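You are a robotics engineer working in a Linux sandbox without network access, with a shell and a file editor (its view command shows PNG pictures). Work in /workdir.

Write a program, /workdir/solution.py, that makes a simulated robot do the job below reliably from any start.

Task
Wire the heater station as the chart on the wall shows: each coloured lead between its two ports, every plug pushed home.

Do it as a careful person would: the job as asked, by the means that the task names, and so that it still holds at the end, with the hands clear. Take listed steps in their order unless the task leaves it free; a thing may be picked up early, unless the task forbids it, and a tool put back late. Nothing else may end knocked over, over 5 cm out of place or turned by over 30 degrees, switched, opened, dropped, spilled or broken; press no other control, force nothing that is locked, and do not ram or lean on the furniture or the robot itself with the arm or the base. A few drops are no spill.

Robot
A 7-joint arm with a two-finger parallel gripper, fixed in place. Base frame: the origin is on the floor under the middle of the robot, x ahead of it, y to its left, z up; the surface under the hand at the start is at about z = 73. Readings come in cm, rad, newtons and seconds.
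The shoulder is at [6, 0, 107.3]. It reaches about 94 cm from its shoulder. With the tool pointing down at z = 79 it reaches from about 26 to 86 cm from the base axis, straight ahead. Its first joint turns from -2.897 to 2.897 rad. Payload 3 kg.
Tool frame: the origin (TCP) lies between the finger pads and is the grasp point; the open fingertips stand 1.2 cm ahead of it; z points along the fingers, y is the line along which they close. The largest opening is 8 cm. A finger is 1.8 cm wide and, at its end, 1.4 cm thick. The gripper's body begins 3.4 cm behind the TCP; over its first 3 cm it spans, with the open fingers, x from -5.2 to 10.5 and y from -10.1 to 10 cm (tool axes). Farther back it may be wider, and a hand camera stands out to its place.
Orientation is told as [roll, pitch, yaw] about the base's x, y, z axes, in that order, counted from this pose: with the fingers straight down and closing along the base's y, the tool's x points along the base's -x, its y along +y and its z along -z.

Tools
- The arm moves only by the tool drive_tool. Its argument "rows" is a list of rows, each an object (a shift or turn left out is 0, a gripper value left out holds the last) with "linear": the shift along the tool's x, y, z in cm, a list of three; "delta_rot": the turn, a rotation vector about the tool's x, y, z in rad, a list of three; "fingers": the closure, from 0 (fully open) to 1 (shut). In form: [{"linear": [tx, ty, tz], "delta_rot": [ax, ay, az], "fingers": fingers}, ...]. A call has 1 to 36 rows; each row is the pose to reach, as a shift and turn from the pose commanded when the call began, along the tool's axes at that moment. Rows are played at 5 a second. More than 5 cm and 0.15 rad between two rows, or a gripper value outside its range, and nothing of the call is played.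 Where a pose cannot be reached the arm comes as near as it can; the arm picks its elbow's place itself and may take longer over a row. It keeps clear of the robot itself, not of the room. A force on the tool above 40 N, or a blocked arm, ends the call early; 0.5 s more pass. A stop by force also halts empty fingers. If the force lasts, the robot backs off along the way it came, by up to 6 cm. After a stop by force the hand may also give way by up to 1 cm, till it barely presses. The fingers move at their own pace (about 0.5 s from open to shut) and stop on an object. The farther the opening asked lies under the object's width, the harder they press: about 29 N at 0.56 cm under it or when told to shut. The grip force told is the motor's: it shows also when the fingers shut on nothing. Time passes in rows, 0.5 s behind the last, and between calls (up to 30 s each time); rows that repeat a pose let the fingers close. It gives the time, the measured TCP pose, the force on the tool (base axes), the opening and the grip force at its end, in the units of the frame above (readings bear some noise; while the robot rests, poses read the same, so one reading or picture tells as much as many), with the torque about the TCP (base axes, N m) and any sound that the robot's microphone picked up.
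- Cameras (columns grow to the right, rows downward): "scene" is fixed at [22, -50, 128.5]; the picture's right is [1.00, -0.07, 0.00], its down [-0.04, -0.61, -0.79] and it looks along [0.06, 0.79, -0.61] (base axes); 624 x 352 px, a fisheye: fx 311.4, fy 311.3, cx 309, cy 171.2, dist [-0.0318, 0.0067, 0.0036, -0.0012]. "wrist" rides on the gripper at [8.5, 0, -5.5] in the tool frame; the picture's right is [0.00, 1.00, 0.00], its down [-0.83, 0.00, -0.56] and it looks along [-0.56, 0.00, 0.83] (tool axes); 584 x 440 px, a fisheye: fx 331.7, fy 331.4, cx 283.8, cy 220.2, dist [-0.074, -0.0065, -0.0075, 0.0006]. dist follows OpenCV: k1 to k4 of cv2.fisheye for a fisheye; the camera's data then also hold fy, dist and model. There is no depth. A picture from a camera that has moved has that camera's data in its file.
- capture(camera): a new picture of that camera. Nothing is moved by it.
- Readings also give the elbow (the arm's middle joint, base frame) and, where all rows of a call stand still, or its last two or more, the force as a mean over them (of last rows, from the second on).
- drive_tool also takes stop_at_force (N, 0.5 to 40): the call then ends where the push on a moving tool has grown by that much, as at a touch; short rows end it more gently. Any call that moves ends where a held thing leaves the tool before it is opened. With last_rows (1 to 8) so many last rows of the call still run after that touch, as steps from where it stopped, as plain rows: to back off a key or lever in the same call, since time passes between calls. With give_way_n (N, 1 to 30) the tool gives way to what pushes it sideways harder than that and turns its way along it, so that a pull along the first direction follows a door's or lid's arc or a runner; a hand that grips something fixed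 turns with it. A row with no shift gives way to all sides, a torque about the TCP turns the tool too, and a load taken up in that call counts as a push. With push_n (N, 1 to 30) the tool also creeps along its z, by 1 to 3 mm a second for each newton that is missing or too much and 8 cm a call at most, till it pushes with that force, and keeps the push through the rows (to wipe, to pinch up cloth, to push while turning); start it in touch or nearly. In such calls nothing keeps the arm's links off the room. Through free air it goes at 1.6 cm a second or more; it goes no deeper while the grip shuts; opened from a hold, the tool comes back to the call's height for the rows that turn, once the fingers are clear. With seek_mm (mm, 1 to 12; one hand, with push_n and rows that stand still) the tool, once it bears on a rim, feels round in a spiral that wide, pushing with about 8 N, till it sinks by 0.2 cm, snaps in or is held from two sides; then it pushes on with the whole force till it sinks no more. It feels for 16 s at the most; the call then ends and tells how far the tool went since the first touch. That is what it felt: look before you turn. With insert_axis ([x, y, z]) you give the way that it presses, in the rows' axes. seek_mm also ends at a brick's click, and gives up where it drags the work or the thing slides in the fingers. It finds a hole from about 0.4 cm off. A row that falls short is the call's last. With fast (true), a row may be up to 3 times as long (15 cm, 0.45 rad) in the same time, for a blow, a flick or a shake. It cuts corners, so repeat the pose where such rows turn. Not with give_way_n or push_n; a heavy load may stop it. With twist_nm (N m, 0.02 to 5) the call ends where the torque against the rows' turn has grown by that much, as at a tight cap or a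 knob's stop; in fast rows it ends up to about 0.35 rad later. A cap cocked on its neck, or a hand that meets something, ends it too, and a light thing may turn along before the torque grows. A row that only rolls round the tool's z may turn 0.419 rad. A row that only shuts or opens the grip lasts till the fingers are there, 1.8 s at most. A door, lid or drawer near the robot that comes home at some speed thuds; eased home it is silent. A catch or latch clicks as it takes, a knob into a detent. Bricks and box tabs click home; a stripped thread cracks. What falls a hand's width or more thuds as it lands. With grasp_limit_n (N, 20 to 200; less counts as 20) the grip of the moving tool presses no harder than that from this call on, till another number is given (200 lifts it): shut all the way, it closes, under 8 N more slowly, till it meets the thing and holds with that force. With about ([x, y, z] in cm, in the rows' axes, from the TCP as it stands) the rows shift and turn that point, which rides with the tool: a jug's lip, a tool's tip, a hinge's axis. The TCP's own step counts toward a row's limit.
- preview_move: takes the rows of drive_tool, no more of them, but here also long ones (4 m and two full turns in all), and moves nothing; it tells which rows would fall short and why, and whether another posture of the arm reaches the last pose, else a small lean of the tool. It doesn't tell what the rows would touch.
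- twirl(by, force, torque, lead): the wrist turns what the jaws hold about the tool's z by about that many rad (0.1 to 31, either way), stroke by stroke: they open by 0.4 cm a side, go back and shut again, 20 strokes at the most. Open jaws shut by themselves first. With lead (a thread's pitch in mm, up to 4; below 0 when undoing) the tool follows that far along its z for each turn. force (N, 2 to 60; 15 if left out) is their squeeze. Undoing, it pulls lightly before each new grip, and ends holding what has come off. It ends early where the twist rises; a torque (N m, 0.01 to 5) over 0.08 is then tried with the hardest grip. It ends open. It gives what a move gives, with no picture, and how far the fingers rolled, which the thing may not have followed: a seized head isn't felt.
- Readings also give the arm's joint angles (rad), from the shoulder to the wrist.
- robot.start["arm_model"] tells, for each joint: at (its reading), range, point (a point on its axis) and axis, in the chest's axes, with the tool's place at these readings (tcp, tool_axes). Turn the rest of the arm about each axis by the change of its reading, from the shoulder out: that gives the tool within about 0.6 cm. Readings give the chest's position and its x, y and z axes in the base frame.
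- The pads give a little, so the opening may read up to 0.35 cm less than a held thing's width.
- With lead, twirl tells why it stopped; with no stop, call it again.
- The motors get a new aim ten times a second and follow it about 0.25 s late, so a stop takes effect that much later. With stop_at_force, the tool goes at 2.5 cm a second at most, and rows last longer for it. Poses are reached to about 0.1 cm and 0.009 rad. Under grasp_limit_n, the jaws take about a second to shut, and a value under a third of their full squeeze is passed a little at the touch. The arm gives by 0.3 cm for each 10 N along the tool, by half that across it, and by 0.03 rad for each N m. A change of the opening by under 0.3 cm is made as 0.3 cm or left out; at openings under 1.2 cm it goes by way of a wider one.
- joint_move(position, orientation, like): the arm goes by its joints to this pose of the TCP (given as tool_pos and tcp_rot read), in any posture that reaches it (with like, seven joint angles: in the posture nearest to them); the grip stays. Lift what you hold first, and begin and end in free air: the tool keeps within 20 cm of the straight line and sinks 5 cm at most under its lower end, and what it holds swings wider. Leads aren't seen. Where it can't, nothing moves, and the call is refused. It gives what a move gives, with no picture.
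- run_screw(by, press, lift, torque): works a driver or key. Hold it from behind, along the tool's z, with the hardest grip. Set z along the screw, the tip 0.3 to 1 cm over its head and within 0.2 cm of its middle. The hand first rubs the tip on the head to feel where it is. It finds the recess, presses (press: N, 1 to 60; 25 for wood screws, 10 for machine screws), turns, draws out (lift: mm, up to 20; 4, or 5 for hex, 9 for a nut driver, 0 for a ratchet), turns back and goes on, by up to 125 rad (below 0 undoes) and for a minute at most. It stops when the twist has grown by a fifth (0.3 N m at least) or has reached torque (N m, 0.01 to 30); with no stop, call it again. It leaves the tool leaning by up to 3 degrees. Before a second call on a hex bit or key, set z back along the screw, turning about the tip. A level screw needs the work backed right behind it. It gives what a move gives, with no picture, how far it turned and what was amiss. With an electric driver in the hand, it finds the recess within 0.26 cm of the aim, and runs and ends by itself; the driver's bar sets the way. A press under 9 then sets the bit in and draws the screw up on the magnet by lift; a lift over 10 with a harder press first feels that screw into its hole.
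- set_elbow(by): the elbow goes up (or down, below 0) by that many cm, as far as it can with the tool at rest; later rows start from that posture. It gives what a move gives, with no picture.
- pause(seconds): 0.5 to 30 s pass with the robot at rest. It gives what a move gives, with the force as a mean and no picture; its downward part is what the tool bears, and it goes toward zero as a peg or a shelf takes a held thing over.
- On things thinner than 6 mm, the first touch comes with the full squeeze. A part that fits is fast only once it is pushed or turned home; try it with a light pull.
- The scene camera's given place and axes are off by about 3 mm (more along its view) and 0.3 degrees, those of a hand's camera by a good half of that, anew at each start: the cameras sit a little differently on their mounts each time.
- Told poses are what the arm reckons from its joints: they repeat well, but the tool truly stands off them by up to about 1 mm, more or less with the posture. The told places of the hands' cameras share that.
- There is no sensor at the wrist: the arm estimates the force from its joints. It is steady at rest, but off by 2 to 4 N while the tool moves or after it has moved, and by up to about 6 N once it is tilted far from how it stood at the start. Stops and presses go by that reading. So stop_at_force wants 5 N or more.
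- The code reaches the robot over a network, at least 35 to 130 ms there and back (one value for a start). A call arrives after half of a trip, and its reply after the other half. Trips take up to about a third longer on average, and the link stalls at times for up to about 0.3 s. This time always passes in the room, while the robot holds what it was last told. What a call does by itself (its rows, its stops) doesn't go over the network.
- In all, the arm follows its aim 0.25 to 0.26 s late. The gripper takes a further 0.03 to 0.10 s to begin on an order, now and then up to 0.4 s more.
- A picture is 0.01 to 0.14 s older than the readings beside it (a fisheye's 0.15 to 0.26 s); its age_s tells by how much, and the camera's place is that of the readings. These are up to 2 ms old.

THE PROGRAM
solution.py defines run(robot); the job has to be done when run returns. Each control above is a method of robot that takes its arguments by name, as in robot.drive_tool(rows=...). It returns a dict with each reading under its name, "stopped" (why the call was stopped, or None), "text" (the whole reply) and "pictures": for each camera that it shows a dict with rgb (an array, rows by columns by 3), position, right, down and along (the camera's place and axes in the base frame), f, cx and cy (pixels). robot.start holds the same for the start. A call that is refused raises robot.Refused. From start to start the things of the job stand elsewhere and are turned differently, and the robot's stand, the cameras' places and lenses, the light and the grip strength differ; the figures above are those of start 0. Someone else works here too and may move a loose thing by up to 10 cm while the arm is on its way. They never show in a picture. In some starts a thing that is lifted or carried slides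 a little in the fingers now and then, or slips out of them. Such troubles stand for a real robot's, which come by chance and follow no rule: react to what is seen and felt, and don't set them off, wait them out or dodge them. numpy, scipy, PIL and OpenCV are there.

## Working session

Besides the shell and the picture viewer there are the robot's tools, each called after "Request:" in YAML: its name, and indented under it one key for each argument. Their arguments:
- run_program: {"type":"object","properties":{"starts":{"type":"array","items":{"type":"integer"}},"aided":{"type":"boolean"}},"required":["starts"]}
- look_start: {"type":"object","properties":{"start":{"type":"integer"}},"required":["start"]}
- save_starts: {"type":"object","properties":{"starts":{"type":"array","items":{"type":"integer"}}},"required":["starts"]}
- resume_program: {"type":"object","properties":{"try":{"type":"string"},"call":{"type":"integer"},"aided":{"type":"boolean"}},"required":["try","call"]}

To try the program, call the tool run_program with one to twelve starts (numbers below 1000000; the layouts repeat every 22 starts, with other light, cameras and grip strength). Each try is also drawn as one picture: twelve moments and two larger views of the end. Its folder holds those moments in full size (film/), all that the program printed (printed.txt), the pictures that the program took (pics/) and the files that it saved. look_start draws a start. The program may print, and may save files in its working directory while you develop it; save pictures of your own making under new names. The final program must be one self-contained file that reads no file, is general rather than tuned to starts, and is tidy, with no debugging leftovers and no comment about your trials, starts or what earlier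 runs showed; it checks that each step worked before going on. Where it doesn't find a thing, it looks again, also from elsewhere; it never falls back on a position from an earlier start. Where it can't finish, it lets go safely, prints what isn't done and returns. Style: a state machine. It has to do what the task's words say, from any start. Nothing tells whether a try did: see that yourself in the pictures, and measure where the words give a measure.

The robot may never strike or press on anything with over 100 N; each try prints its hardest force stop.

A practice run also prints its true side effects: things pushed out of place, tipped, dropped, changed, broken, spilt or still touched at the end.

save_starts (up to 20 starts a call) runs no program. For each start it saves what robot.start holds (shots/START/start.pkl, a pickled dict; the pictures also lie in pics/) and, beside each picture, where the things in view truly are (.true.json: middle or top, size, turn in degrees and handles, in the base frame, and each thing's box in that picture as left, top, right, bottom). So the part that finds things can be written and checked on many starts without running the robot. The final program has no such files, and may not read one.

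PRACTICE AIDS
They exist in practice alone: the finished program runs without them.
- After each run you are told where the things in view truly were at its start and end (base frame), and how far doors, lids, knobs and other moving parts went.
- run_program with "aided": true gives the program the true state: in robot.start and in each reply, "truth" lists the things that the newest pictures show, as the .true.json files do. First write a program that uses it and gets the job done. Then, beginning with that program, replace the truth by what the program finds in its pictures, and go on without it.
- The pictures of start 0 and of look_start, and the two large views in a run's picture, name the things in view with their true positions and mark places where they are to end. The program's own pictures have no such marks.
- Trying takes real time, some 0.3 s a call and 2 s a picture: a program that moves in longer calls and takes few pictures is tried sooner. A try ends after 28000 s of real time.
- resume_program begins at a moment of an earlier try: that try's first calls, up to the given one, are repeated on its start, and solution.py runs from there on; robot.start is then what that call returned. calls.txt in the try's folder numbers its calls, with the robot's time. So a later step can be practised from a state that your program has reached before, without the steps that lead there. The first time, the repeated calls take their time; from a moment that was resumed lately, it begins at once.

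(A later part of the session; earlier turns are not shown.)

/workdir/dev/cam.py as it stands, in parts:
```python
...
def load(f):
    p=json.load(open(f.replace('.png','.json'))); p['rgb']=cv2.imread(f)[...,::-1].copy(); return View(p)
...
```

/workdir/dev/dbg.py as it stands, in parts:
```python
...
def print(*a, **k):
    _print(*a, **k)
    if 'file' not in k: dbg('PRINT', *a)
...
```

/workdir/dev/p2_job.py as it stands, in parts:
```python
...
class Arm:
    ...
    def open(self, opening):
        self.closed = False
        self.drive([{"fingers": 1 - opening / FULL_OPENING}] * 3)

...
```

```bash
cd /workdir; sed -n 1,370p dev/p2_job.py
```

```text
# ---------------------------------------------------------------- the arm

class Stopped(Exception):
    """A move did not reach its end."""


def bearing(points):
    return np.arctan2(points[..., 1], points[..., 0])


def swivel(points, headings):
    """How far the wrist is turned from the middle of its range at these headings."""
    return wrap(headings - bearing(points) - SWIVEL_MIDDLE)


@dataclass
class Pose:
    """The TCP's place, the way the hand faces, and how far the fingers lean that way."""
    place: np.ndarray
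    heading: float
    tilt: float = TILT

    @property
    def axes(self):
        return Rotation.from_euler("ZY", [self.heading, -self.tilt]).as_matrix() @ DOWNWARD

    @property
    def values(self):
        heading = bearing(self.place) + SWIVEL_MIDDLE + swivel(self.place, self.heading)
        return np.r_[self.place, heading, self.tilt]

    def moved(self, shift):
        return Pose(self.place + shift, self.heading, self.tilt)

    def at_height(self, height):
        return self.moved((TABLE + height - self.place[2]) * UP)

    def in_reach(self):
        along = self.axes[:, 2]
        outward = direction(bearing(self.place))
        outward -= (outward @ along) * along
        wrist = self.place - 21 * along - 8.8 * outward / np.linalg.norm(outward)
        return (abs(swivel(self.place, self.heading)) < SWIVEL_RANGE
                and distance(self.place, 0) > 31 and np.linalg.norm(wrist - SHOULDER) < 70)


class Arm:
    """Moves to poses in the base frame and keeps the latest reading."""

    def __init__(self, robot):
        self.robot, self.reading = robot, robot.start
        self.closed = self.clicked = False

    @property
    def place(self):
        return np.array(self.reading["tool_pos"], float)

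    @property
    def axes(self):
        return Rotation.from_euler("xyz", self.reading["tcp_rot"]).as_matrix() @ DOWNWARD

    @property
    def pose(self):
        axes = self.axes
        return Pose(self.place, np.arctan2(-axes[0, 1], axes[1, 1]), np.arcsin(-axes[2, 0]))

    @property
    def width(self):
        return self.reading["grip_width"]

    @property
    def holding(self):
        return self.closed and self.width > EMPTY_WIDTH

    def path(self, poses, step, turn):
        """The way through these poses in short even steps."""
        path, last = [], self.pose.values
        for pose in poses:
            change = pose.values - last
            count = int(max(np.linalg.norm(change[:3]) / step, np.linalg.norm(change[3:]) / turn)) + 1
            path += [last + change * (k + 1) / count for k in range(count)]
            last = path[-1]
        return [Pose(values[:3], *values[3:]) for values in path]

    def rows(self, path):
        back = self.axes.T
        return [{"linear": (back @ (pose.place - self.place)).tolist(),
                 "delta_rot": Rotation.from_matrix(back @ pose.axes).as_rotvec().tolist()} for pose in path]

    def drive(self, rows, **options):
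        self.reading = self.robot.drive_tool(rows=rows, **options)
        self.clicked |= any(word in str(self.reading.get("heard")) for word in ("snap", "click"))
        return not self.reading["stopped"]

    def can_follow(self, *poses):
        rows = self.rows(self.path(poses, 25.0, 0.6))
        return "would fall short" not in self.robot.preview_move(rows=rows[:MAX_ROWS])["text"]

    def move(self, *poses, step=4.0, turn=0.12, **options):
        path = self.path(poses, step, turn)
        while path:
            part = list(takewhile(lambda pose: abs(pose.heading - path[0].heading) < 2.6, path[:MAX_ROWS]))
            path = path[len(part):]
            if not self.drive(self.rows(part), **options):
                raise Stopped(self.reading["stopped"])
        if np.linalg.norm(self.place - poses[-1].place) > 2.0:
            raise Stopped("the arm fell short of its aim")

    def nudge(self, shift):
        """Shift the tool a little, and return the force on it once it rests."""
        shift = self.axes.T @ shift
        self.drive([{"linear": (part * shift).tolist()} for part in (0.5, 1, 1, 1)])
        return np.array(self.reading.get("mean force", self.reading["force"]), float)

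    def open(self, opening):
        self.closed = False
        self.drive([{"fingers": 1 - opening / FULL_OPENING}] * 3)

    def close(self):
        self.closed = True
        self.drive([{"fingers": 1.0}] * 4)

    def raise_elbow(self):
        """Bring a sagging elbow back up, before it drifts to where joints run out."""
        _, lean, roll, *_ = self.reading["joint angles"]
        if lean > 0.2 and abs(roll) > 0.2:
            with suppress(self.robot.Refused):
                self.reading = self.robot.set_elbow(by=20.0)

    def unwind(self):
        """Take up the posture of the start again if the arm has drifted from it."""
        usual = np.array(self.robot.start["joint angles"])
        if np.abs(self.reading["joint angles"] - usual)[[2, 4]].max() > 0.4:
            with suppress(self.robot.Refused):
                self.reading = self.robot.joint_move(position=self.reading["tool_pos"],
                                                     orientation=self.reading["tcp_rot"], like=usual.tolist())


# ---------------------------------------------------------------- choosing holds and places

@dataclass
class Station:
    """The ports from left to right, the colour wanted in each, and those that are filled."""
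    face: Face
    ports: list
    colours: tuple = ()
    filled: set = field(default_factory=set)

    @property
    def half(self):
        return self.face.side(self.ports[0])

    def ports_of(self, colour):
        return [index for index, wanted in enumerate(self.colours) if wanted == colour]

    def open_ports(self, colour):
        return [index for index in self.ports_of(colour) if index not in self.filled]

    def anchor(self, colour):
        """The port that this lead is tied to, if any."""
        return next((self.ports[index] for index in self.ports_of(colour) if index in self.filled), None)

    def drop(self, colour):
        """How far this lead hangs down from the hand, judged by the span it is cut for."""
        return distance(*(self.ports[index] for index in self.ports_of(colour))) + SPARE_LENGTH

    def room(self, pose):
        """The hand's least distance from the units, the seated plugs and the bench's ends."""
        points = pose.place + HAND @ pose.axes.T
        sides, depths = self.face.side(points), self.face.depth(points)
        for index in self.filled:
            depths = depths - (BARREL + 2 * RELIEF) * (np.abs(sides - self.face.side(self.ports[index])) < 2.5)
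        return min(depths.min(), self.half + BENCH_MARGIN - np.abs(sides).max())

    def handy(self, points, depth):
        """Whether plugs could be picked up at these points, so far from the face at least."""
        depths = self.face.depth(points)
        return ((depths > depth) & (depths < WORK_DEPTH) & (distance(points, 0) > 37)
                & (np.abs(self.face.side(points)) < self.half + BENCH_MARGIN - 11))


@dataclass
class Hold:
    """A way to take a lead: by a plug, or by the cord if there is none."""
    colour: str
    pose: Pose
    plug: Plug
    forward: bool
    cost: float

    @property
    def ready(self):
        """Whether the plug would point ahead, so that it can be plugged in."""
        return self.plug is not None and self.forward


def plug_pose(plug, forward):
    height = max(plug.centre[2] - TABLE - RADIUS[plug.colour] - 0.15, 0) + PLUG_GRIP_HEIGHT
    place = plug.centre - GRIP_SETBACK * plug.axis * forward
    return Pose(place, plug.heading + np.pi * (not forward)).at_height(height)


class Bench:
    """The loose leads as a plan shows them."""

    def __init__(self, plan, station):
        self.plan, self.station = plan, station
        self.plugs = {c: plan.plugs(c)[:len(station.open_ports(c))] for c in COLOURS}
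        self.spots = {c: plan.spots(c) for c in COLOURS}

    def crowds(self, colour):
        """Whether this lead lies where the loops of wired leads would bury it."""
        face = self.station.face
        centres = np.reshape([plug.centre for plug in self.plugs[colour]], (-1, 3))
        return (face.depth(centres) < FRONT_DEPTH - 3).any() or (face.depth(self.spots[colour]) < 12).sum() > 30

    def finger_room(self, pose, colour, plug):
        """The fingers' least distance from all that they are not meant to close on."""
        frame = np.array([direction(pose.heading), direction(pose.heading + np.pi / 2)])
        bodies = [other.body for plugs in self.plugs.values() for other in plugs if other is not plug]
        foreign = np.concatenate([self.spots[c] for c in COLOURS if c != colour] + bodies)
        if plug is not None:
            foreign = foreign[distance(foreign[:, None], plug.pin).min(1) > 0.6]
        ahead, across = np.abs((foreign - pose.place) @ frame.T - [0.4, 0]).T
        room = np.maximum(ahead - 0.9, across - GRIP_OPENING / 2 - FINGER).min(initial=3.0)
        ahead, across = np.abs((self.spots[colour] - pose.place) @ frame.T - [0.4, 0]).T
        beside = np.abs(across - (GRIP_OPENING + FINGER) / 2) - FINGER / 2
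        return min(room, np.maximum(ahead - 0.9, beside)[across > 1.15].min(initial=3.0))

    def hold(self, colour, pose, plug, forward, cost):
        """The hold at this pose if the hand has room for it."""
        room = self.station.room(pose)
        if room < 0.5 or not pose.in_reach():
            return None
        fingers = self.finger_room(pose, colour, plug)
        if fingers < 0.15:
            return None
        turn = abs(swivel(pose.place, pose.heading))
        cost += 2 * ramp(room, 3, 0) + 3 * ramp(fingers, 1.2, 0) + 2 * ramp(turn, 2.2, SWIVEL_RANGE)
        return Hold(colour, pose, plug, forward, cost)

    def plug_holds(self, colour):
        holds = [self.hold(colour, plug_pose(plug, forward), plug, forward, 3.0 * (not forward))
                 for plug in self.plugs[colour] for forward in (True, False)]
        return sorted(filter(None, holds), key=lambda hold: hold.cost)

    def cord_holds(self, colour):
        """Holds on the cord; those near a plug come first, as they unfold the lead."""
        holds, tied = [], self.station.anchor(colour) is not None
        for point, along in zip(*self.plan.cord(colour)):
            plug = min(self.plugs[colour], key=lambda p: distance(p.centre, point), default=None)
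            away = distance(plug.centre, point) if plug else 0.0
            if tied and (away > 12 or self.station.face.depth(point) < 10 and plug is None):
                continue
            for skew, flip in product((0.0, -0.25, 0.25, -0.5, 0.5), (0.0, np.pi)):
                ahead = direction(along + skew + flip)
                pose = Pose(point + 0.2 * ahead, along + skew + flip).at_height(CORD_GRIP_HEIGHT)
                forward = plug is None or (plug.centre - point) @ ahead > 0
                holds.append(self.hold(colour, pose, None, forward, 10 + 0.25 * abs(away - 6) + 3 * abs(skew)))
        return sorted(filter(None, holds), key=lambda hold: hold.cost)

    def crowding(self, colour, points, reach):
        """How near other leads come to each point, from 0 (farther than reach) to 1."""
        return ramp(self.plan.at(self.plan.clearance(colour), points), reach, 0) ** 2

    def lane(self, colour):
        """The right end and the left end of a free strip to lay this lead on."""
        station, length = self.station, self.station.drop(colour)
        side, depth, heading = (v.ravel() for v in np.meshgrid(
            np.arange(-50, 50, 2.5), np.arange(FRONT_DEPTH, WORK_DEPTH, 1.5), np.radians(np.arange(60, 121, 6))))
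        steps = np.linspace(-0.5, 0.5, 25)[:, None] * length
        lanes = station.face.at(side, depth, 0)[:, None] + steps * direction(heading + station.face.heading)[:, None]
        crowding = self.crowding(colour, lanes, 7.0)
        cost = (crowding.mean(1) + 0.5 * crowding[:, [0, 1, 2, -3, -2, -1]].mean(1)
                + 5 * (~station.handy(lanes, FRONT_DEPTH)).mean(1) + 0.002 * np.abs(side - station.face.side(
                    np.mean([station.ports[index] for index in station.ports_of(colour)], axis=0))))
        return lanes[np.argmin(cost)][[0, -1]]

    def landing(self, colour, port, reach):
        """A free spot so far from a port for the loose plug, and its heading from the port."""
        headings = self.station.face.heading + np.radians(np.arange(110, 221, 3))
        steps = np.linspace(0.5, 1.12, 14)[:, None] * reach
        lines = np.r_[port[:2], TABLE] + steps * direction(headings)[:, None]
        spots = lines[:, -3]
        turns = np.abs(swivel(spots, headings))
        crowding = self.crowding(colour, lines, 7.0)
        cost = (0.3 * crowding.mean(1) + crowding[:, -5:].mean(1) + ramp(turns, 1.9, 2.9)
                + 5 * (~self.station.handy(lines[:, -5:-1], min(FRONT_DEPTH, 0.6 * reach))).mean(1)
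                + 0.1 * np.abs(headings - np.radians(150)))
        best = np.argmin(cost)
        return spots[best], headings[best]


# ---------------------------------------------------------------- the job

class State(Enum):
    CALIBRATE = auto()
    FIND_PORTS = auto()
    READ_CHART = auto()
    SURVEY = auto()
    GRASP = auto()
    LAY_ASIDE = auto()
    CARRY = auto()
    AIM = auto()
    PUSH = auto()
    RELEASE = auto()
    CHECK_PORT = auto()
    INSPECT = auto()
    RECOVER = auto()
    FINISH = auto()
    DONE = auto()


class Job:
    """The state machine; each state is the method of its name and returns the next state."""

    def __init__(self, robot):
        self.robot, self.arm = robot, Arm(robot)
        self.shift, self.balance = np.zeros(3), np.ones(3)
        self.station = self.bench = self.hold = None
        self.port = None            # index of the port that is being filled
        self.grip = None            # the held barrel's middle in the tool frame, and its pitch
        self.tries = Counter()
        self.failed = []            # holds that did not work
        self.inspected = False

    def run(self):
        state = State.CALIBRATE
        while state is not State.DONE:
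            try:
                state = getattr(self, state.name.lower())()
            except (Stopped, self.robot.Refused) as trouble:
                print(f"{state.name} was cut short: {trouble}")
                state = State.RECOVER if self.again("trouble", MAX_TROUBLES) else State.FINISH

    def again(self, what, limit):
        """Count one more try at something, and tell whether it is within the limit."""
        self.tries[what] += 1
        return self.tries[what] <= limit

    def look(self, *poses):
        if poses:
            self.arm.move(*poses)
            self.arm.raise_elbow()
        picture = self.robot.capture(camera="wrist")["pictures"]["wrist"]
        return View(picture, self.shift, self.balance, self.arm.width)

    def before(self, side, depth, height, tilt=TILT):
        """The pose that faces the units from this place."""
        face = self.station.face
        return Pose(face.at(side, depth, height), face.heading, tilt)

    def calibrate(self):
        """Find the hand camera's true place and its colour cast."""
        self.arm.open(FULL_OPENING)
        views = [self.look(Pose(np.array([54.0, y, TABLE + 31]), 0.0, SURVEY_TILT)) for y in (-15, 0, 15)]
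        self.shift = np.median([camera_shift(view) for view in views], axis=0)
        x, y = np.meshgrid(np.arange(40.0, 62), np.arange(-25.0, 25))
        colours, free = views[1].warp(np.stack([x, y, np.full_like(x, TABLE)], -1))
        grey = np.median(colours[free], axis=0)
        self.balance = grey / grey.mean()
        return State.FIND_PORTS

    def find_ports(self):
        """Find the line of the units from above, then their ports from close by."""
        if not self.again("ports", 4):
            return State.FINISH
        offset = LOOK_OFFSETS[self.tries["ports"] - 1]
```

```bash
cd /workdir; sed -n 370,760p dev/p2_job.py; cat dev/dbg.py; cat dev/rp.py; cat dev/brief.sh
```

```text
        offset = LOOK_OFFSETS[self.tries["ports"] - 1]
        found = find_foot_line([self.look(Pose(np.array([54.0 - offset, y + offset, TABLE + 31]), 0.0, SURVEY_TILT))
                                for y in (28, 0, -28)])
        if found is None:
            return State.FIND_PORTS
        face, half = found
        poses = [Pose(face.at(side + offset, 8 + abs(offset) / 2, 13), face.heading)
                 for side in np.linspace(-max(half, 36), max(half, 36), 9)]
        face, ports = locate_ports([self.look(pose) for pose in poses], face)
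        self.arm.move(Pose(face.at(half, 22, 30), face.heading))
        if len(ports) != PORT_COUNT:
            return State.FIND_PORTS
        self.station = Station(face, ports)
        return State.READ_CHART

    def read_chart(self):
        """Read the chart until two views agree."""
        readings = Counter()
        for offset, tilt in product(LOOK_OFFSETS, (0.65, 0.8)):
            view = self.look(self.before(offset, 13 + abs(offset) / 2, 34, tilt))
            colours = read_chart(view, self.station.face)
            readings[colours] += 1
            if colours and readings[colours] == 2:
                self.station.colours = colours
                print("The chart shows, from left to right:", ", ".join(colours))
                return State.SURVEY
        return State.FINISH

    def unfinished(self):
        """The leads still to wire: inner ones first, the supply lead last."""
        station = self.station
        return sorted((c for c in COLOURS if station.open_ports(c) and self.tries[c] < MAX_PICKS),
                      key=lambda c: (station.anchor(c) is None, c == SUPPLY_COLOUR, round(station.drop(c) / 5)))

    def look_over_bench(self, offset):
        station, face = self.station, self.station.face
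        self.arm.move(self.arm.pose.at_height(max(self.arm.place[2] - TABLE, 14)))
        self.arm.raise_elbow()
        sides = np.array([-1, 0, 1]) * station.half * np.copysign(1, -face.side(self.arm.place)) + 2 * offset
        poses = [self.before(side, 26 + offset, 31, SURVEY_TILT) for side in sides]
        self.arm.move(poses[0])
        self.arm.open(FULL_OPENING)
        views = [self.look(), self.look(poses[1])]
        self.arm.unwind()
        views.append(self.look(poses[2]))
        reach = station.half + BENCH_MARGIN
        corners = face.at([-reach, reach, -reach, reach], [0, 0, WORK_DEPTH + 7, WORK_DEPTH + 7], 0)
        return Bench(Plan(views, corners.min(0), corners.max(0), 0.1, face), station)

    def best_hold(self, holds):
        """The first of these holds that has not failed before and that the arm can get to."""
        def fresh(hold):
            return sum(distance(hold.pose.place, old.place) < 1.5 and abs(wrap(hold.pose.heading - old.heading)) < 0.7
                       for old in self.failed) < 2

        for hold in list(filter(fresh, holds))[:12]:
            if self.arm.can_follow(*self.approach(hold.pose), hold.pose):
                return hold
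            self.failed += [hold.pose] * 2
        return None

    def approach(self, pose):
        """The way from above the bench to a pose that overlooks this one."""
        face, above = self.station.face, pose.moved(HOVER * UP)
        side = np.clip(face.side(pose.place), -self.station.half - 5, self.station.half + 5)
        return Pose(face.at(side, max(face.depth(pose.place), 18), 27), pose.heading), above

    def survey(self):
        """Look over the bench and choose what to pick up, and for what."""
        colours = self.unfinished()
        if not colours:
            return State.INSPECT
        colour, station = colours[0], self.station
        self.bench = bench = self.look_over_bench(LOOK_OFFSETS[self.tries["misses"] % len(LOOK_OFFSETS)])
        self.port = self.hold = None
        if station.anchor(colour) is None:
            in_the_way = [c for c in colours[1:] if bench.crowds(c) and self.tries[c, "aside"] < 3]
            self.hold = self.best_hold(sorted((hold for c in in_the_way for hold in bench.plug_holds(c)
                                               or bench.cord_holds(c)), key=lambda hold: hold.cost))
        if self.hold is None:
            self.hold = self.best_hold(hold for hold in bench.plug_holds(colour) if hold.ready)
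            self.port = station.open_ports(colour)[-1] if self.hold else None
        if self.hold is None and (bench.plugs[colour] or self.tries["misses"] % 2):
            self.hold = self.best_hold(bench.plug_holds(colour) + bench.cord_holds(colour))
        if self.hold is None:
            self.tries.update(["misses", colour])
            return State.SURVEY
        self.tries[self.hold.colour] += 1
        return State.GRASP

    def confirm_hold(self):
        """Look at the chosen hold from close by; return it corrected, or None if it is gone."""
        hold = self.hold
        upper = self.look(*self.approach(hold.pose))
        plan = Plan([upper], hold.pose.place - 11, hold.pose.place + 11, 0.06, self.station.face,
                    RADIUS[hold.colour] if hold.plug else CORD_RADIUS)
        near = Bench(plan, self.station)
        holds = [new for new in (near.plug_holds if hold.plug else near.cord_holds)(hold.colour)
                 if distance(new.pose.place, hold.pose.place) < 2
                 and abs(wrap(new.pose.heading - hold.pose.heading)) < 0.4]
        if not holds:
            return None
        new = holds[0]
        self.arm.open(GRIP_OPENING)
        self.arm.move(new.pose.moved(3.5 * UP), stop_at_force=GUARD)
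        self.arm.raise_elbow()
        if new.plug is None:
            return Hold(hold.colour, new.pose, None, hold.forward, new.cost)
        plug, share = fit_lying_plug([upper, self.look()], new.plug)
        if share < 0.4 or distance(plug.centre, new.plug.centre) > 1.5:
            return None
        return Hold(hold.colour, plug_pose(plug, new.forward), plug, new.forward, new.cost)

    def sink_to(self, pose):
        """Go down to a pose at the bench, the last bit by feel; tell how far above it the hand stays."""
        arm = self.arm
        arm.move(pose.moved(1.6 * UP), step=0.5, stop_at_force=GUARD)
        rest = arm.nudge(np.zeros(3))
        for height in (1.2, 0.8, 0.5, 0.2, 0.0):
            push = (arm.nudge(pose.place + height * UP - arm.place) - rest)[2]
            if push > 6:
                arm.nudge(0.02 * push * UP)
                break
        return arm.place[2] - pose.place[2]

    def grasp(self):
        """Close on the chosen plug or cord, and check the width."""
        arm = self.arm
        self.failed.append(self.hold.pose)
        hold = self.confirm_hold()
        if hold is None:
            print(f"The {self.hold.colour} lead is not as it was seen from above.")
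            return State.SURVEY
        self.hold = hold
        if self.sink_to(hold.pose) > 0.45:
            print(f"Something is in the way of the fingers at the {hold.colour} lead.")
            return State.SURVEY
        arm.close()
        if not (self.has_plug() if hold.plug else EMPTY_WIDTH < arm.width < 0.9):
            print(f"The fingers missed the {hold.colour} lead.")
            arm.open(GRIP_OPENING)
            return State.SURVEY
        self.failed.pop()
        if self.port is None:
            return State.LAY_ASIDE
        self.grip = arm.axes.T @ (hold.plug.centre - arm.place) * [1, 0, 1], TILT - hold.plug.pitch
        return State.CARRY

    def has_plug(self):
        return -0.35 < self.arm.width - 2 * RADIUS[self.hold.colour] < 0.1

    def hoist(self, goal):
        """Lift the held lead until it hangs free, and bring it over a goal."""
        arm, start = self.arm, self.arm.pose
        spots = self.bench.spots[self.hold.colour]
        middle = (start.place + np.median(spots, axis=0)) / 2 if len(spots) else start.place
        middle = middle * np.clip(distance(middle, 0), 42, 62) / distance(middle, 0)
        heading = bearing(middle) + SWIVEL_MIDDLE + 0.7 * swivel(start.place, start.heading)
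        clear = start.moved(6 * UP - 2 * self.station.face.normal)
        for height in np.arange(min(self.station.drop(self.hold.colour) + 3, MAX_LIFT), 14, -5):
            top, there = Pose(middle, heading).at_height(height), goal.at_height(height)
            if arm.can_follow(clear, top, there):
                break
        arm.move(clear, top, stop_at_force=GUARD)
        arm.move(there, step=1.6, turn=0.08)

    def lift_tied(self, anchor):
        """Lift the loose end of a tied lead off the bench, giving it slack."""
        start = self.arm.pose
        slack = (anchor - start.place) * ramp(distance(anchor, start.place), 18, 30) * 0.1
        return start.moved(6 * UP + slack * [1, 1, 0] - self.station.face.normal)

    def lay_aside(self):
        """Lay the held lead out straight where it can be picked up by its plugs."""
        arm, hold = self.arm, self.hold
        anchor, turn = self.station.anchor(hold.colour), np.pi * (not hold.forward)
        self.port = None
        self.tries[hold.colour, "aside"] += 1
        if anchor is None:
            start, end = self.bench.lane(hold.colour)[::1 if hold.forward else -1]
            way = bearing(end - start)
            self.hoist(Pose(start + HANG_OFFSET * direction(way), way + turn))
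            down = Pose(end, way + turn)
            arm.move(down.at_height(6), step=1.6)
        else:
            reach = self.station.drop(hold.colour) - (7 if hold.plug else 14)
            spot, way = self.bench.landing(hold.colour, anchor, reach)
            down = Pose(spot, way + turn)
            near = down.moved(-6 * direction(way)).at_height(12)
            arm.move(self.lift_tied(anchor), near, down.at_height(6), stop_at_force=GUARD)
        self.put_down(down)
        return State.SURVEY

    def put_down(self, pose):
        with suppress(Stopped):
            self.arm.move(pose.at_height(PLUG_GRIP_HEIGHT + 0.7), step=0.4, stop_at_force=GUARD)
        self.arm.open(GRIP_OPENING)

    def carry(self):
        """Bring the held plug before its port; a loose other end is laid on a free spot."""
        arm, station, face = self.arm, self.station, self.station.face
        colour, port = self.hold.colour, self.station.ports[self.port]
        anchor = station.anchor(colour)

        def passing(heading):
            turn = abs(Pose(port, heading).values[3] - face.heading)
            return Pose(face.at(face.side(port), 9 + 4.2 * turn, 10 + turn), heading)

        if anchor is None:
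            spot, way = self.bench.landing(colour, port, station.drop(colour) - 5)
            self.hoist(Pose(spot - HANG_OFFSET * direction(way), way + np.pi))
            arm.move(passing(way + np.pi), passing(face.heading), step=1.6, turn=0.08)
        else:
            heading = bearing(port) + SWIVEL_MIDDLE + np.clip(
                arm.pose.values[3] - bearing(port) - SWIVEL_MIDDLE, -2.3, 2.3)
            arm.move(self.lift_tied(anchor), passing(heading), passing(face.heading), stop_at_force=GUARD)
        arm.raise_elbow()
        self.tries["aims"] = 0
        return State.AIM

    def plug_in_pose(self, gap):
        """The pose that puts the held plug on its port's axis, with the barrel so far off the face."""
        face, (centre, pitch) = self.station.face, self.grip
        pose = Pose(self.station.ports[self.port] - (gap + BARREL / 2) * face.normal, face.heading, pitch)
        return pose.moved(-pose.axes @ centre)

    def gap(self):
        """How far the held barrel is off the face."""
        return self.station.face.depth(self.arm.place + self.arm.axes @ self.grip[0]) - BARREL / 2

    def aim(self):
        """Measure how the plug sits in the fingers, and line it up with the port."""
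        arm, colour = self.arm, self.hold.colour
        if not self.has_plug() or not self.again("aims", 3):
            return State.RECOVER
        self.grip = self.grip[0], np.clip(self.grip[1], *PITCH_RANGE)
        arm.move(self.plug_in_pose(PIN[colour] + 1.5 + 0.7 * self.tries["aims"]), stop_at_force=GUARD)
        centre, pitch, share = fit_held_plug(self.look(), colour, *self.grip)
        if share < 0.55:
            return State.AIM
        if abs(pitch - self.grip[1]) < 0.04:
            turned, pitch = pitch, (pitch + self.grip[1]) / 2
            centre = centre + BARREL / 2 * (barrel_axis(pitch) - barrel_axis(turned))
        ahead, lower = centre @ barrel_axis(pitch), centre @ barrel_axis(pitch + np.pi / 2)
        if not (PITCH_RANGE[0] <= pitch <= PITCH_RANGE[1] and -0.05 < ahead < 1.5 and lower < 1.4):
            print(f"The {colour} plug sits badly in the fingers.")
            return State.RECOVER
        self.grip = centre * [1, 0, 1], pitch
        arm.move(self.plug_in_pose(PIN[colour] + 1.0), step=0.5)
        arm.move(self.plug_in_pose(PIN[colour] + 0.5))
        return State.PUSH

    def push(self):
        """Push the plug in step by step until it snaps home; feel for the hole if it meets the rim."""
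        arm, normal, pin = self.arm, self.station.face.normal, PIN[self.hold.colour]
        rest, push, sought = arm.nudge(np.zeros(3)), 0.0, False
        arm.clicked = False
        while push < (SEAT_FORCE if arm.clicked else PUSH_FORCE) and self.gap() > -0.7 and self.has_plug():
            if push > RIM_FORCE and self.gap() > pin - 0.35:
                if sought:
                    break
                sought = True
                arm.drive([{"linear": [0, 0, 0]}] * 3, push_n=15, seek_mm=5, insert_axis=(arm.axes.T @ normal).tolist())
            push = (rest - arm.nudge(np.clip((PUSH_FORCE + 2 - push) / 80, 0.08, 0.3) * normal)) @ normal
            if arm.reading["stopped"]:
                break
        if arm.clicked or self.gap() < pin / 2 or not self.has_plug():
            arm.nudge(-0.012 * max(push, 0) * normal)
            return State.RELEASE
        print(f"The {self.hold.colour} plug did not enter its port.")
        arm.move(arm.pose.moved((self.gap() - pin - 2) * normal), step=0.5)
        return State.AIM

    def release(self):
        """Let go of the plug and rise clear of it."""
        arm = self.arm
        arm.open(GRIP_OPENING)
        arm.move(arm.pose.moved(5 * UP - 0.7 * self.station.face.normal), step=1.0)
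        return State.CHECK_PORT

    def seated_gap(self, index):
        """How far the plug in this port stands off the face, or None if none is seen there."""
        station = self.station
        port, colour = station.ports[index], station.colours[index]
        for side, depth in ((0, 3.5), (1.5, 6), (-1.5, 5)):
            view = self.look(self.before(station.face.side(port) + side, depth, 13))
            gap, share = fit_seated_plug(view, colour, port, station.face)
            if share > 0.45:
                return gap
        return None

    def check_port(self):
        """See that the plug is home; if it stands proud, take it again for another push."""
        arm, station = self.arm, self.station
        colour, gap = station.colours[self.port], self.seated_gap(self.port)
        if gap is None:
            print(f"No {colour} plug is in port {self.port + 1}.")
            station.filled.discard(self.port)
            return State.SURVEY
        station.filled.add(self.port)
        if (gap < HOME_GAP and arm.clicked) or not self.again(("push", self.port), 2):
            return State.SURVEY
        arm.open(GRIP_OPENING)
        self.grip = 0.8 * barrel_axis(TILT) + 0.6 * barrel_axis(TILT + np.pi / 2), TILT
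        self.hold = Hold(colour, self.plug_in_pose(gap), None, True, 0.0)
        arm.move(self.hold.pose.moved(5 * UP))
        arm.move(self.hold.pose, step=0.4, stop_at_force=GUARD)
        arm.close()
        return State.PUSH

    def inspect(self):
        """Look at every plug once more, since later work may have pulled at it."""
        for index in sorted(self.station.filled):
            gap = self.seated_gap(index)
            if (gap is None or gap > HOME_GAP) and self.again(("inspect", index), 2):
                self.port, self.arm.clicked = index, False
                return State.CHECK_PORT
            if gap is None or gap > HOME_GAP:
                self.station.filled.discard(index)
        return State.FINISH

    def recover(self):
        """After any trouble: set down what is held, get clear, and look afresh."""
        arm = self.arm
        if arm.holding and self.port is not None and self.station.face.depth(arm.place) < 3 + PIN[self.hold.colour] - 1:
            return State.RELEASE
        if arm.holding and self.port is not None:
            return State.LAY_ASIDE
        self.let_go()
        if self.station is None:
            return State.FIND_PORTS
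        return State.SURVEY if self.station.colours else State.READ_CHART

    def let_go(self):
        """Set down whatever is held and rise from the bench."""
        arm = self.arm
        if arm.holding:
            self.put_down(arm.pose)
        arm.open(max(arm.width, GRIP_OPENING))
        arm.move(arm.pose.at_height(max(arm.place[2] - TABLE, 14)), step=2.0)

    def finish(self):
        """Bring the hand clear and say what is not done."""
        with suppress(Stopped, self.robot.Refused):
            self.let_go()
            self.arm.move(Pose(np.array(self.robot.start["tool_pos"]), 0.0, 0.0))
        if self.station is None:
            print("Not done: the ports were not found, so nothing is wired.")
        elif not self.station.colours:
            print("Not done: the chart could not be read, so nothing is wired.")
        else:
            missing = [f"the {colour} plug is not home in port {index + 1} from the left"
                       for index, colour in enumerate(self.station.colours) if index not in self.station.filled]
            print("Not done: " + "; ".join(missing) + "." if missing else "All leads are wired as the chart shows.")
        return State.DONE


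def run(robot):
    Job(robot).run()


# ---- development tail
import pickle as _pk, time as _tm
np.set_printoptions(suppress=True, precision=2, linewidth=200)
_LOG = open('dbg.txt', 'w', buffering=1)
_N = [0, 0.0]
def dbg(*a): print(f'[{_N[0]} {_N[1]:.0f}s]', *a, file=_LOG)
_print = print
def print(*a, **k):
    _print(*a, **k)
    if 'file' not in k: dbg('PRINT', *a)
class _Spy:
    def __init__(s, r): s.r = r; s.start = r.start; s.Refused = r.Refused; s.log = []
    def __getattr__(s, name):
        def call(**kw):
            out = getattr(s.r, name)(**kw); _N[0] += 1; _N[1] = out.get('time', _N[1])
            keep = {k: v for k, v in out.items() if k != 'pictures'}
            keep['call'] = (name, kw); keep['n'] = _N[0]; s.log.append(keep)
            if name == 'preview_move':
                if 'fall short' in out['text']: dbg('   preview', out['text'][:260].replace('\n', ' '))
            elif name != 'capture':
                if out.get('stopped') or out.get('heard') or name != 'drive_tool' or 'seek_mm' in kw:
                    dbg('   ', name, 'stopped:', str(out.get('stopped'))[:200], 'heard:', out.get('heard'), out['tool_pos'], out['force'], out['grip_width'], out['joint angles'])
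            return out
        return call
def _wrapf(name, show):
    f = globals()[name]
    def g(*a, **k):
        r = f(*a, **k); dbg('  ', name, show(r, a)); return r
    globals()[name] = g
_wrapf('fit_held_plug', lambda r, a: f'{a[1]} centre {r[0]} exp {a[2]} pitch {np.degrees(r[1]):.1f} exp {np.degrees(a[3]):.1f} share {r[2]:.2f}')
_wrapf('fit_seated_plug', lambda r, a: f'{a[1]} gap {r[0]:.2f} share {r[1]:.2f}')
_wrapf('fit_lying_plug', lambda r, a: f'{r[0].colour} {r[0].centre} h {np.degrees(r[0].heading):.0f} p {np.degrees(r[0].pitch):.1f} share {r[1]:.2f} from {a[1].centre} {np.degrees(a[1].heading):.0f}')
_wrapf('locate_ports', lambda r, a: f'{r[0]}\n{np.array(r[1]).T}')
_wrapf('find_foot_line', lambda r, a: r)
def _wrapm(cls, name, show):
    f = getattr(cls, name)
    def g(s, *a, **k):
        r = f(s, *a, **k); dbg('  ', name, show(s, r, a)); return r
    setattr(cls, name, g)
def _hs(h): return h and f'{h.colour} {"plug" if h.plug else "cord"} fwd={h.forward} {h.pose.place} h {np.degrees(wrap(h.pose.heading)):.0f} cost {h.cost:.1f}'
_wrapm(Bench, 'lane', lambda s, r, a: r[:, :2].ravel())
_wrapm(Bench, 'landing', lambda s, r, a: f'{r[0][:2]} {np.degrees(r[1]):.0f}')
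_wrapm(Job, 'sink_to', lambda s, r, a: f'{r:.2f} {s.arm.place} j {s.arm.reading["joint angles"]}')
_wrapm(Job, 'look_over_bench', lambda s, r, a: ' '.join(f'{c}:' + ','.join(f'({p.centre[0]:.0f} {p.centre[1]:.0f} h{np.degrees(p.heading):.0f} s{p.score:.1f})' for p in ps) for c, ps in r.plugs.items() if s.station.open_ports(c)))
_nudge = Arm.nudge
_TR = []
def _n2(s, shift):
    f = _nudge(s, shift); _TR.append((s.place, f, s.clicked)); return f
Arm.nudge = _n2
def _state(name):
    f = getattr(Job, name)
    def g(s):
        _TR.clear(); t = _tm.process_time(); r = f(s); extra = ''
        if name == 'survey' and r is State.GRASP: extra = f'{_hs(s.hold)} port {s.port}'
        if name == 'grasp': extra = f'w {s.arm.width} fz ' + ' '.join(f'{q[1][2] - _TR[0][1][2]:.0f}' for q in _TR)
        if name == 'calibrate': extra = f'{s.shift} {s.balance}'
        if name == 'push':
            off = s.gap() + s.arm.place[0]
            extra = ' '.join(f'{off - q[0][0]:.2f}:{(_TR[0][1] - q[1])[0]:.0f}{"*" * q[2]}' for q in _TR) + f' lat {(_TR[-2][1] - _TR[0][1])[1:]}'
        dbg(name.upper(), '->', r.name, extra, f'cpu {_tm.process_time() - t:.1f}')
        return r
    setattr(Job, name, g)
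for _s in State:
    if _s is not State.DONE: _state(_s.name.lower())
def run(robot):
    spy = _Spy(robot); job = Job(spy)
    try: job.run()
    finally:
        st = job.station
        _pk.dump({'log': spy.log, 'shift': job.shift, 'balance': job.balance,
                  'station': st and (st.face.point, st.face.heading, st.ports, st.colours)}, open('log.pkl', 'wb'))
from sol import *
import pickle,json,glob
from PIL import Image
np.set_printoptions(suppress=True,precision=2,linewidth=190)
def save(f,im): cv2.imwrite(f,np.ascontiguousarray(np.clip(im,0,255).astype(np.uint8)[...,::-1]))
class Run:
    def __init__(s,name):
        s.dir=f'/workdir/runs/{name}'; d=pickle.load(open(s.dir+'/log.pkl','rb')); s.__dict__.update(d)
        files=sorted(glob.glob(s.dir+'/pics/*wrist.png'),key=lambda f:int(f.split('/')[-1].split('_')[0]))[1:]
        caps=[r for r in s.log if r['call'][0]=='capture']
        s.files={r['n']:f for r,f in zip(caps,files)}
        if s.station: s.st=Station(Face(*s.station[:2]),s.station[2],s.station[3])
    def width(s,n):
        return next((r['grip_width'] for r in s.log[:n][::-1] if 'grip_width' in r),8.0)
    def view(s,n):
        f=s.files[n]; j=json.load(open(f[:-4]+'.json')); j['rgb']=np.array(Image.open(f).convert('RGB'))
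        return View(j,s.shift,s.balance,s.width(n))
    def between(s,a,b): return [n for n in s.files if a<=n<=b]
    def show(s,ns,cols=3,sc=0.7,out='a.png'):
        ims=[]
        for n in ns:
            im=cv2.resize(cv2.imread(s.files[n])[::-1,::-1].copy(),None,fx=sc,fy=sc,interpolation=cv2.INTER_AREA if sc<1 else cv2.INTER_CUBIC)
            cv2.putText(im,str(n),(5,18),0,.6,(0,255,255),1); ims.append(im)
        while len(ims)%cols: ims.append(ims[0]*0)
        cv2.imwrite(out,np.vstack([np.hstack(ims[i:i+cols]) for i in range(0,len(ims),cols)]))
    def moves(s,a,b):
        for r in s.log[a-1:b]:
            if 'tool_pos' in r: print(r['n'],r['time'],r['call'][0],len(r['call'][1].get('rows',[])),r['tool_pos'],r['tcp_rot'],'F',r['force'],'w',r['grip_width'],r['joint angles'],r['stopped'] or '')
    def bench(s,n,filled=()):
        ns=[k for k in s.files if k<=n][-3:]; st=s.st; st.filled=set(filled); face=st.face
        reach = st.half + BENCH_MARGIN
        corners = face.at([-reach, reach, -reach, reach], [0, 0, WORK_DEPTH + 7, WORK_DEPTH + 7], 0)
        V=[s.view(k) for k in ns]; p=Plan(V,corners.min(0),corners.max(0),0.1,face); p.views=V
        return Bench(p,st)
    def local(s,n,place,h=0.65,filled=()):
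        V=[s.view(n)]; s.st.filled=set(filled); place=np.array(place,float); p=Plan(V,place-11,place+11,0.06,s.st.face,h); p.views=V
        return Bench(p,s.st)
COL={'red':(255,0,0),'blue':(0,80,255),'yellow':(255,255,0),'green':(0,255,0),'white':(255,255,255)}
def draw(b,both=True):
    p=b.plan; im,_=mosaic(p.views,p.points); lay=np.zeros_like(im)
    for c in COLOURS:
        lay+=p.layers[c][...,None]*np.array(COL[c])*0.35+p.mask(c,1.5)[...,None]*np.array(COL[c])*0.65
    lay[~p.seen]=(60,0,60)
    im=np.ascontiguousarray(np.clip(im*1.2,0,255).astype(np.uint8))
    for c,ps in b.plugs.items():
        for q in ps:
            a,e=[tuple(np.round((v[:2]-p.low)/p.cell).astype(int)[::-1]) for v in (q.centre,q.centre+3*q.axis)]
            cv2.arrowedLine(im,a,e,(255,0,255),1)
    return np.vstack([im[::-1,::-1],lay[::-1,::-1]]) if both else im[::-1,::-1]
def overlay(v,c,cw,ax,S=3,box=(170,130,130),gain=1.5):
    im=np.clip(v.rgb*gain,0,255).astype(np.uint8); im=cv2.resize(im,None,fx=S,fy=S,interpolation=cv2.INTER_CUBIC)
    for cl,_,_ in plug_bodies(c,cw,ax):
        for p in along_outline(v,cl,30)[0]: cv2.circle(im,tuple(np.round((p+.5)*S-.5).astype(int)),1,(255,0,255),-1)
    u=(v.project(cw)*S).astype(int)+300; im=np.pad(im,((300,300),(300,300),(0,0)))
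    return im[u[1]-box[0]:u[1]+box[1],u[0]-box[2]:u[0]+box[2]][::-1,::-1]
def held(r,n,c,pitch=20):
    v=r.view(n); T=np.radians(pitch); exp=0.5*barrel_axis(T)+(1.58-RADIUS[c])*barrel_axis(T+np.pi/2)
    cen,p,share=fit_held_plug(v,c,exp,T); print(n,c,cen,round(np.degrees(p),1),round(share,2))
    return overlay(v,c,v.tool_place+v.tool_axes@cen,v.tool_axes@barrel_axis(p))
def seated(r,n,i):
    v=r.view(n); c=r.st.colours[i]; port=r.st.ports[i]; gap,share=fit_seated_plug(v,c,port,r.st.face); print(n,c,round(gap,2),round(share,2))
    return overlay(v,c,port-(1.5+gap)*r.st.face.normal,r.st.face.normal)
def grid(ims,cols,f='a.png'):
    ims=list(ims)
    while len(ims)%cols: ims.append(ims[0]*0)
    save(f,np.vstack([np.hstack(ims[i:i+cols]) for i in range(0,len(ims),cols)]))
#!/bin/bash
grep -vE "set_elbow|joint_move stopped: None|heard: snap|sink_to|AIM -> PUSH|RELEASE ->|CHECK_PORT -> SURVEY|LAY_ASIDE -> SURVEY|CARRY -> AIM|GRASP -> SURVEY|GRASP -> CARRY|GRASP -> LAY" /workdir/runs/$1/dbg.txt | sed 's/ cpu .*//; s/look_over_bench//' | cut -c1-${2:-230}
```

```bash
cd /workdir; ls runs | tail -5; ls shots/0 shots/0/pics; cat dev/mm.py; python -c "
import json
d=json.load(open('shots/1/pics/000_scene.true.json'))
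for t in (d if isinstance(d,list) else d.get('things',d)): print(t)
" | cut -c1-260; cd dev; python mm.py a.png 3 0.85 $(for i in 0 1 2 3 4 5 6 7 8 9 10 11; do ls ../shots/$i/pics/*scene.png; done)
```

```text
009_start0
010_start0
010_start1
011_start0
011_start1
shots/0:
pics
start.pkl

shots/0/pics:
000_scene.json
000_scene.png
000_scene.true.json
000_wrist.json
000_wrist.png
000_wrist.true.json
import sys,cv2,numpy as np
# mm.py out cols scale files...
out,cols,sc=sys.argv[1],int(sys.argv[2]),float(sys.argv[3])
ims=[]
for f in sys.argv[4:]:
    im=cv2.imread(f)
    if 'wrist' in f: im=im[::-1,::-1].copy()
    im=cv2.resize(im,None,fx=sc,fy=sc,interpolation=cv2.INTER_CUBIC if sc>1 else cv2.INTER_AREA)
    cv2.putText(im,f.split('/')[-1][:14],(5,18),0,.55,(0,255,255),1); ims.append(im)
H=max(i.shape[0] for i in ims);W=max(i.shape[1] for i in ims)
ims=[np.pad(i,((0,H-i.shape[0]),(0,W-i.shape[1]),(0,0))) for i in ims]
while len(ims)%cols: ims.append(ims[0]*0)
cv2.imwrite(out,np.vstack([np.hstack(ims[i:i+cols]) for i in range(0,len(ims),cols)]))
{'name': 'red lead', 'centre': [67.0, -27.2, 73.3], 'corners': [[60.8, -33.5, 73.2], [63.9, -35.3, 73.2], [74.6, -19.8, 73.8], [70.6, -17.2, 73.8]], 'top_z': 73.9, 'box': [441, 357, 528, 439]}
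{'name': 'red plug', 'centre': [72.4, -14.4, 73.8], 'size': [1.6, 1.6, 7.0], 'yaw': -42.0, 'tilt': 90, 'foot_top_z': [73.0, 74.6], 'box': [449, 360, 468, 380]}
{'name': 'red plug', 'centre': [76.4, -17.0, 73.8], 'size': [1.6, 1.6, 7.0], 'yaw': -67.0, 'tilt': 90, 'foot_top_z': [73.0, 74.6], 'box': [464, 357, 483, 378]}
{'name': 'yellow lead', 'centre': [48.4, -37.0, 73.3], 'corners': [[43.1, -40.7, 73.2], [45.6, -43.0, 73.2], [55.0, -32.1, 73.6], [51.1, -29.3, 73.6]], 'top_z': 73.7, 'box': [421, 411, 527, 503]}
{'name': 'yellow plug', 'centre': [52.6, -27.2, 73.6], 'size': [1.3, 1.3, 5.4], 'yaw': -99.0, 'tilt': 90, 'foot_top_z': [73.0, 74.3], 'box': [439, 417, 462, 440]}
{'name': 'yellow plug', 'centre': [56.4, -30.1, 73.6], 'size': [1.3, 1.3, 5.4], 'yaw': 171.0, 'tilt': 90, 'foot_top_z': [73.0, 74.3], 'box': [458, 413, 482, 437]}
{'name': 'blue lead', 'centre': [64.8, 6.8, 73.4], 'corners': [[61.4, 14.8, 73.5], [64.7, -3.7, 73.8], [69.3, -2.7, 73.8], [64.7, 15.5, 73.5]], 'top_z': 73.9, 'box': [360, 336, 424, 373]}
{'name': 'blue plug', 'centre': [65.3, -7.0, 73.8], 'size': [1.6, 1.6, 7.0], 'yaw': 8.0, 'tilt': 90, 'foot_top_z': [72.9, 74.7], 'box': [409, 362, 436, 380]}
{'name': 'blue plug', 'centre': [70.0, -6.0, 73.8], 'size': [1.6, 1.6, 7.0], 'yaw': -165.0, 'tilt': 90, 'foot_top_z': [72.9, 74.7], 'box': [418, 355, 443, 371]}
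{'name': 'green lead', 'centre': [66.7, 22.8, 73.3], 'corners': [[64.2, 28.5, 73.2], [64.9, 14.7, 73.8], [69.5, 15.2, 73.6], [68.3, 29.1, 73.2]], 'top_z': 73.9, 'box': [343, 323, 381, 344]}
{'name': 'green plug', 'centre': [65.1, 12.2, 73.7], 'size': [1.3, 1.3, 5.4], 'yaw': 81.0, 'tilt': 87, 'foot_top_z': [72.9, 74.5], 'box': [369, 341, 384, 351]}
{'name': 'green plug', 'centre': [69.6, 12.7, 73.6], 'size': [1.3, 1.3, 5.4], 'yaw': -166.0, 'tilt': 90, 'foot_top_z': [73.0, 74.3], 'box': [379, 336, 393, 345]}
{'name': 'white lead', 'centre': [58.7, 10.6, 73.4], 'corners': [[50.6, -0.6, 73.7], [54.9, -2.0, 73.7], [65.3, 20.3, 73.4], [62.6, 22.0, 73.8]], 'top_z': 73.8, 'box': [346, 333, 388, 382]}
{'name': 'white plug', 'centre': [49.5, -2.6, 73.7], 'size': [1.4, 1.4, 5.0], 'yaw': 154.0, 'tilt': 90, 'foot_top_z': [72.9, 74.5], 'box': [363, 380, 373, 394]}
{'name': 'white plug', 'centre': [53.9, -4.1, 73.7], 'size': [1.4, 1.4, 5.0], 'yaw': 155.0, 'tilt': 90, 'foot_top_z': [72.9, 74.5], 'box': [380, 377, 390, 390]}
```

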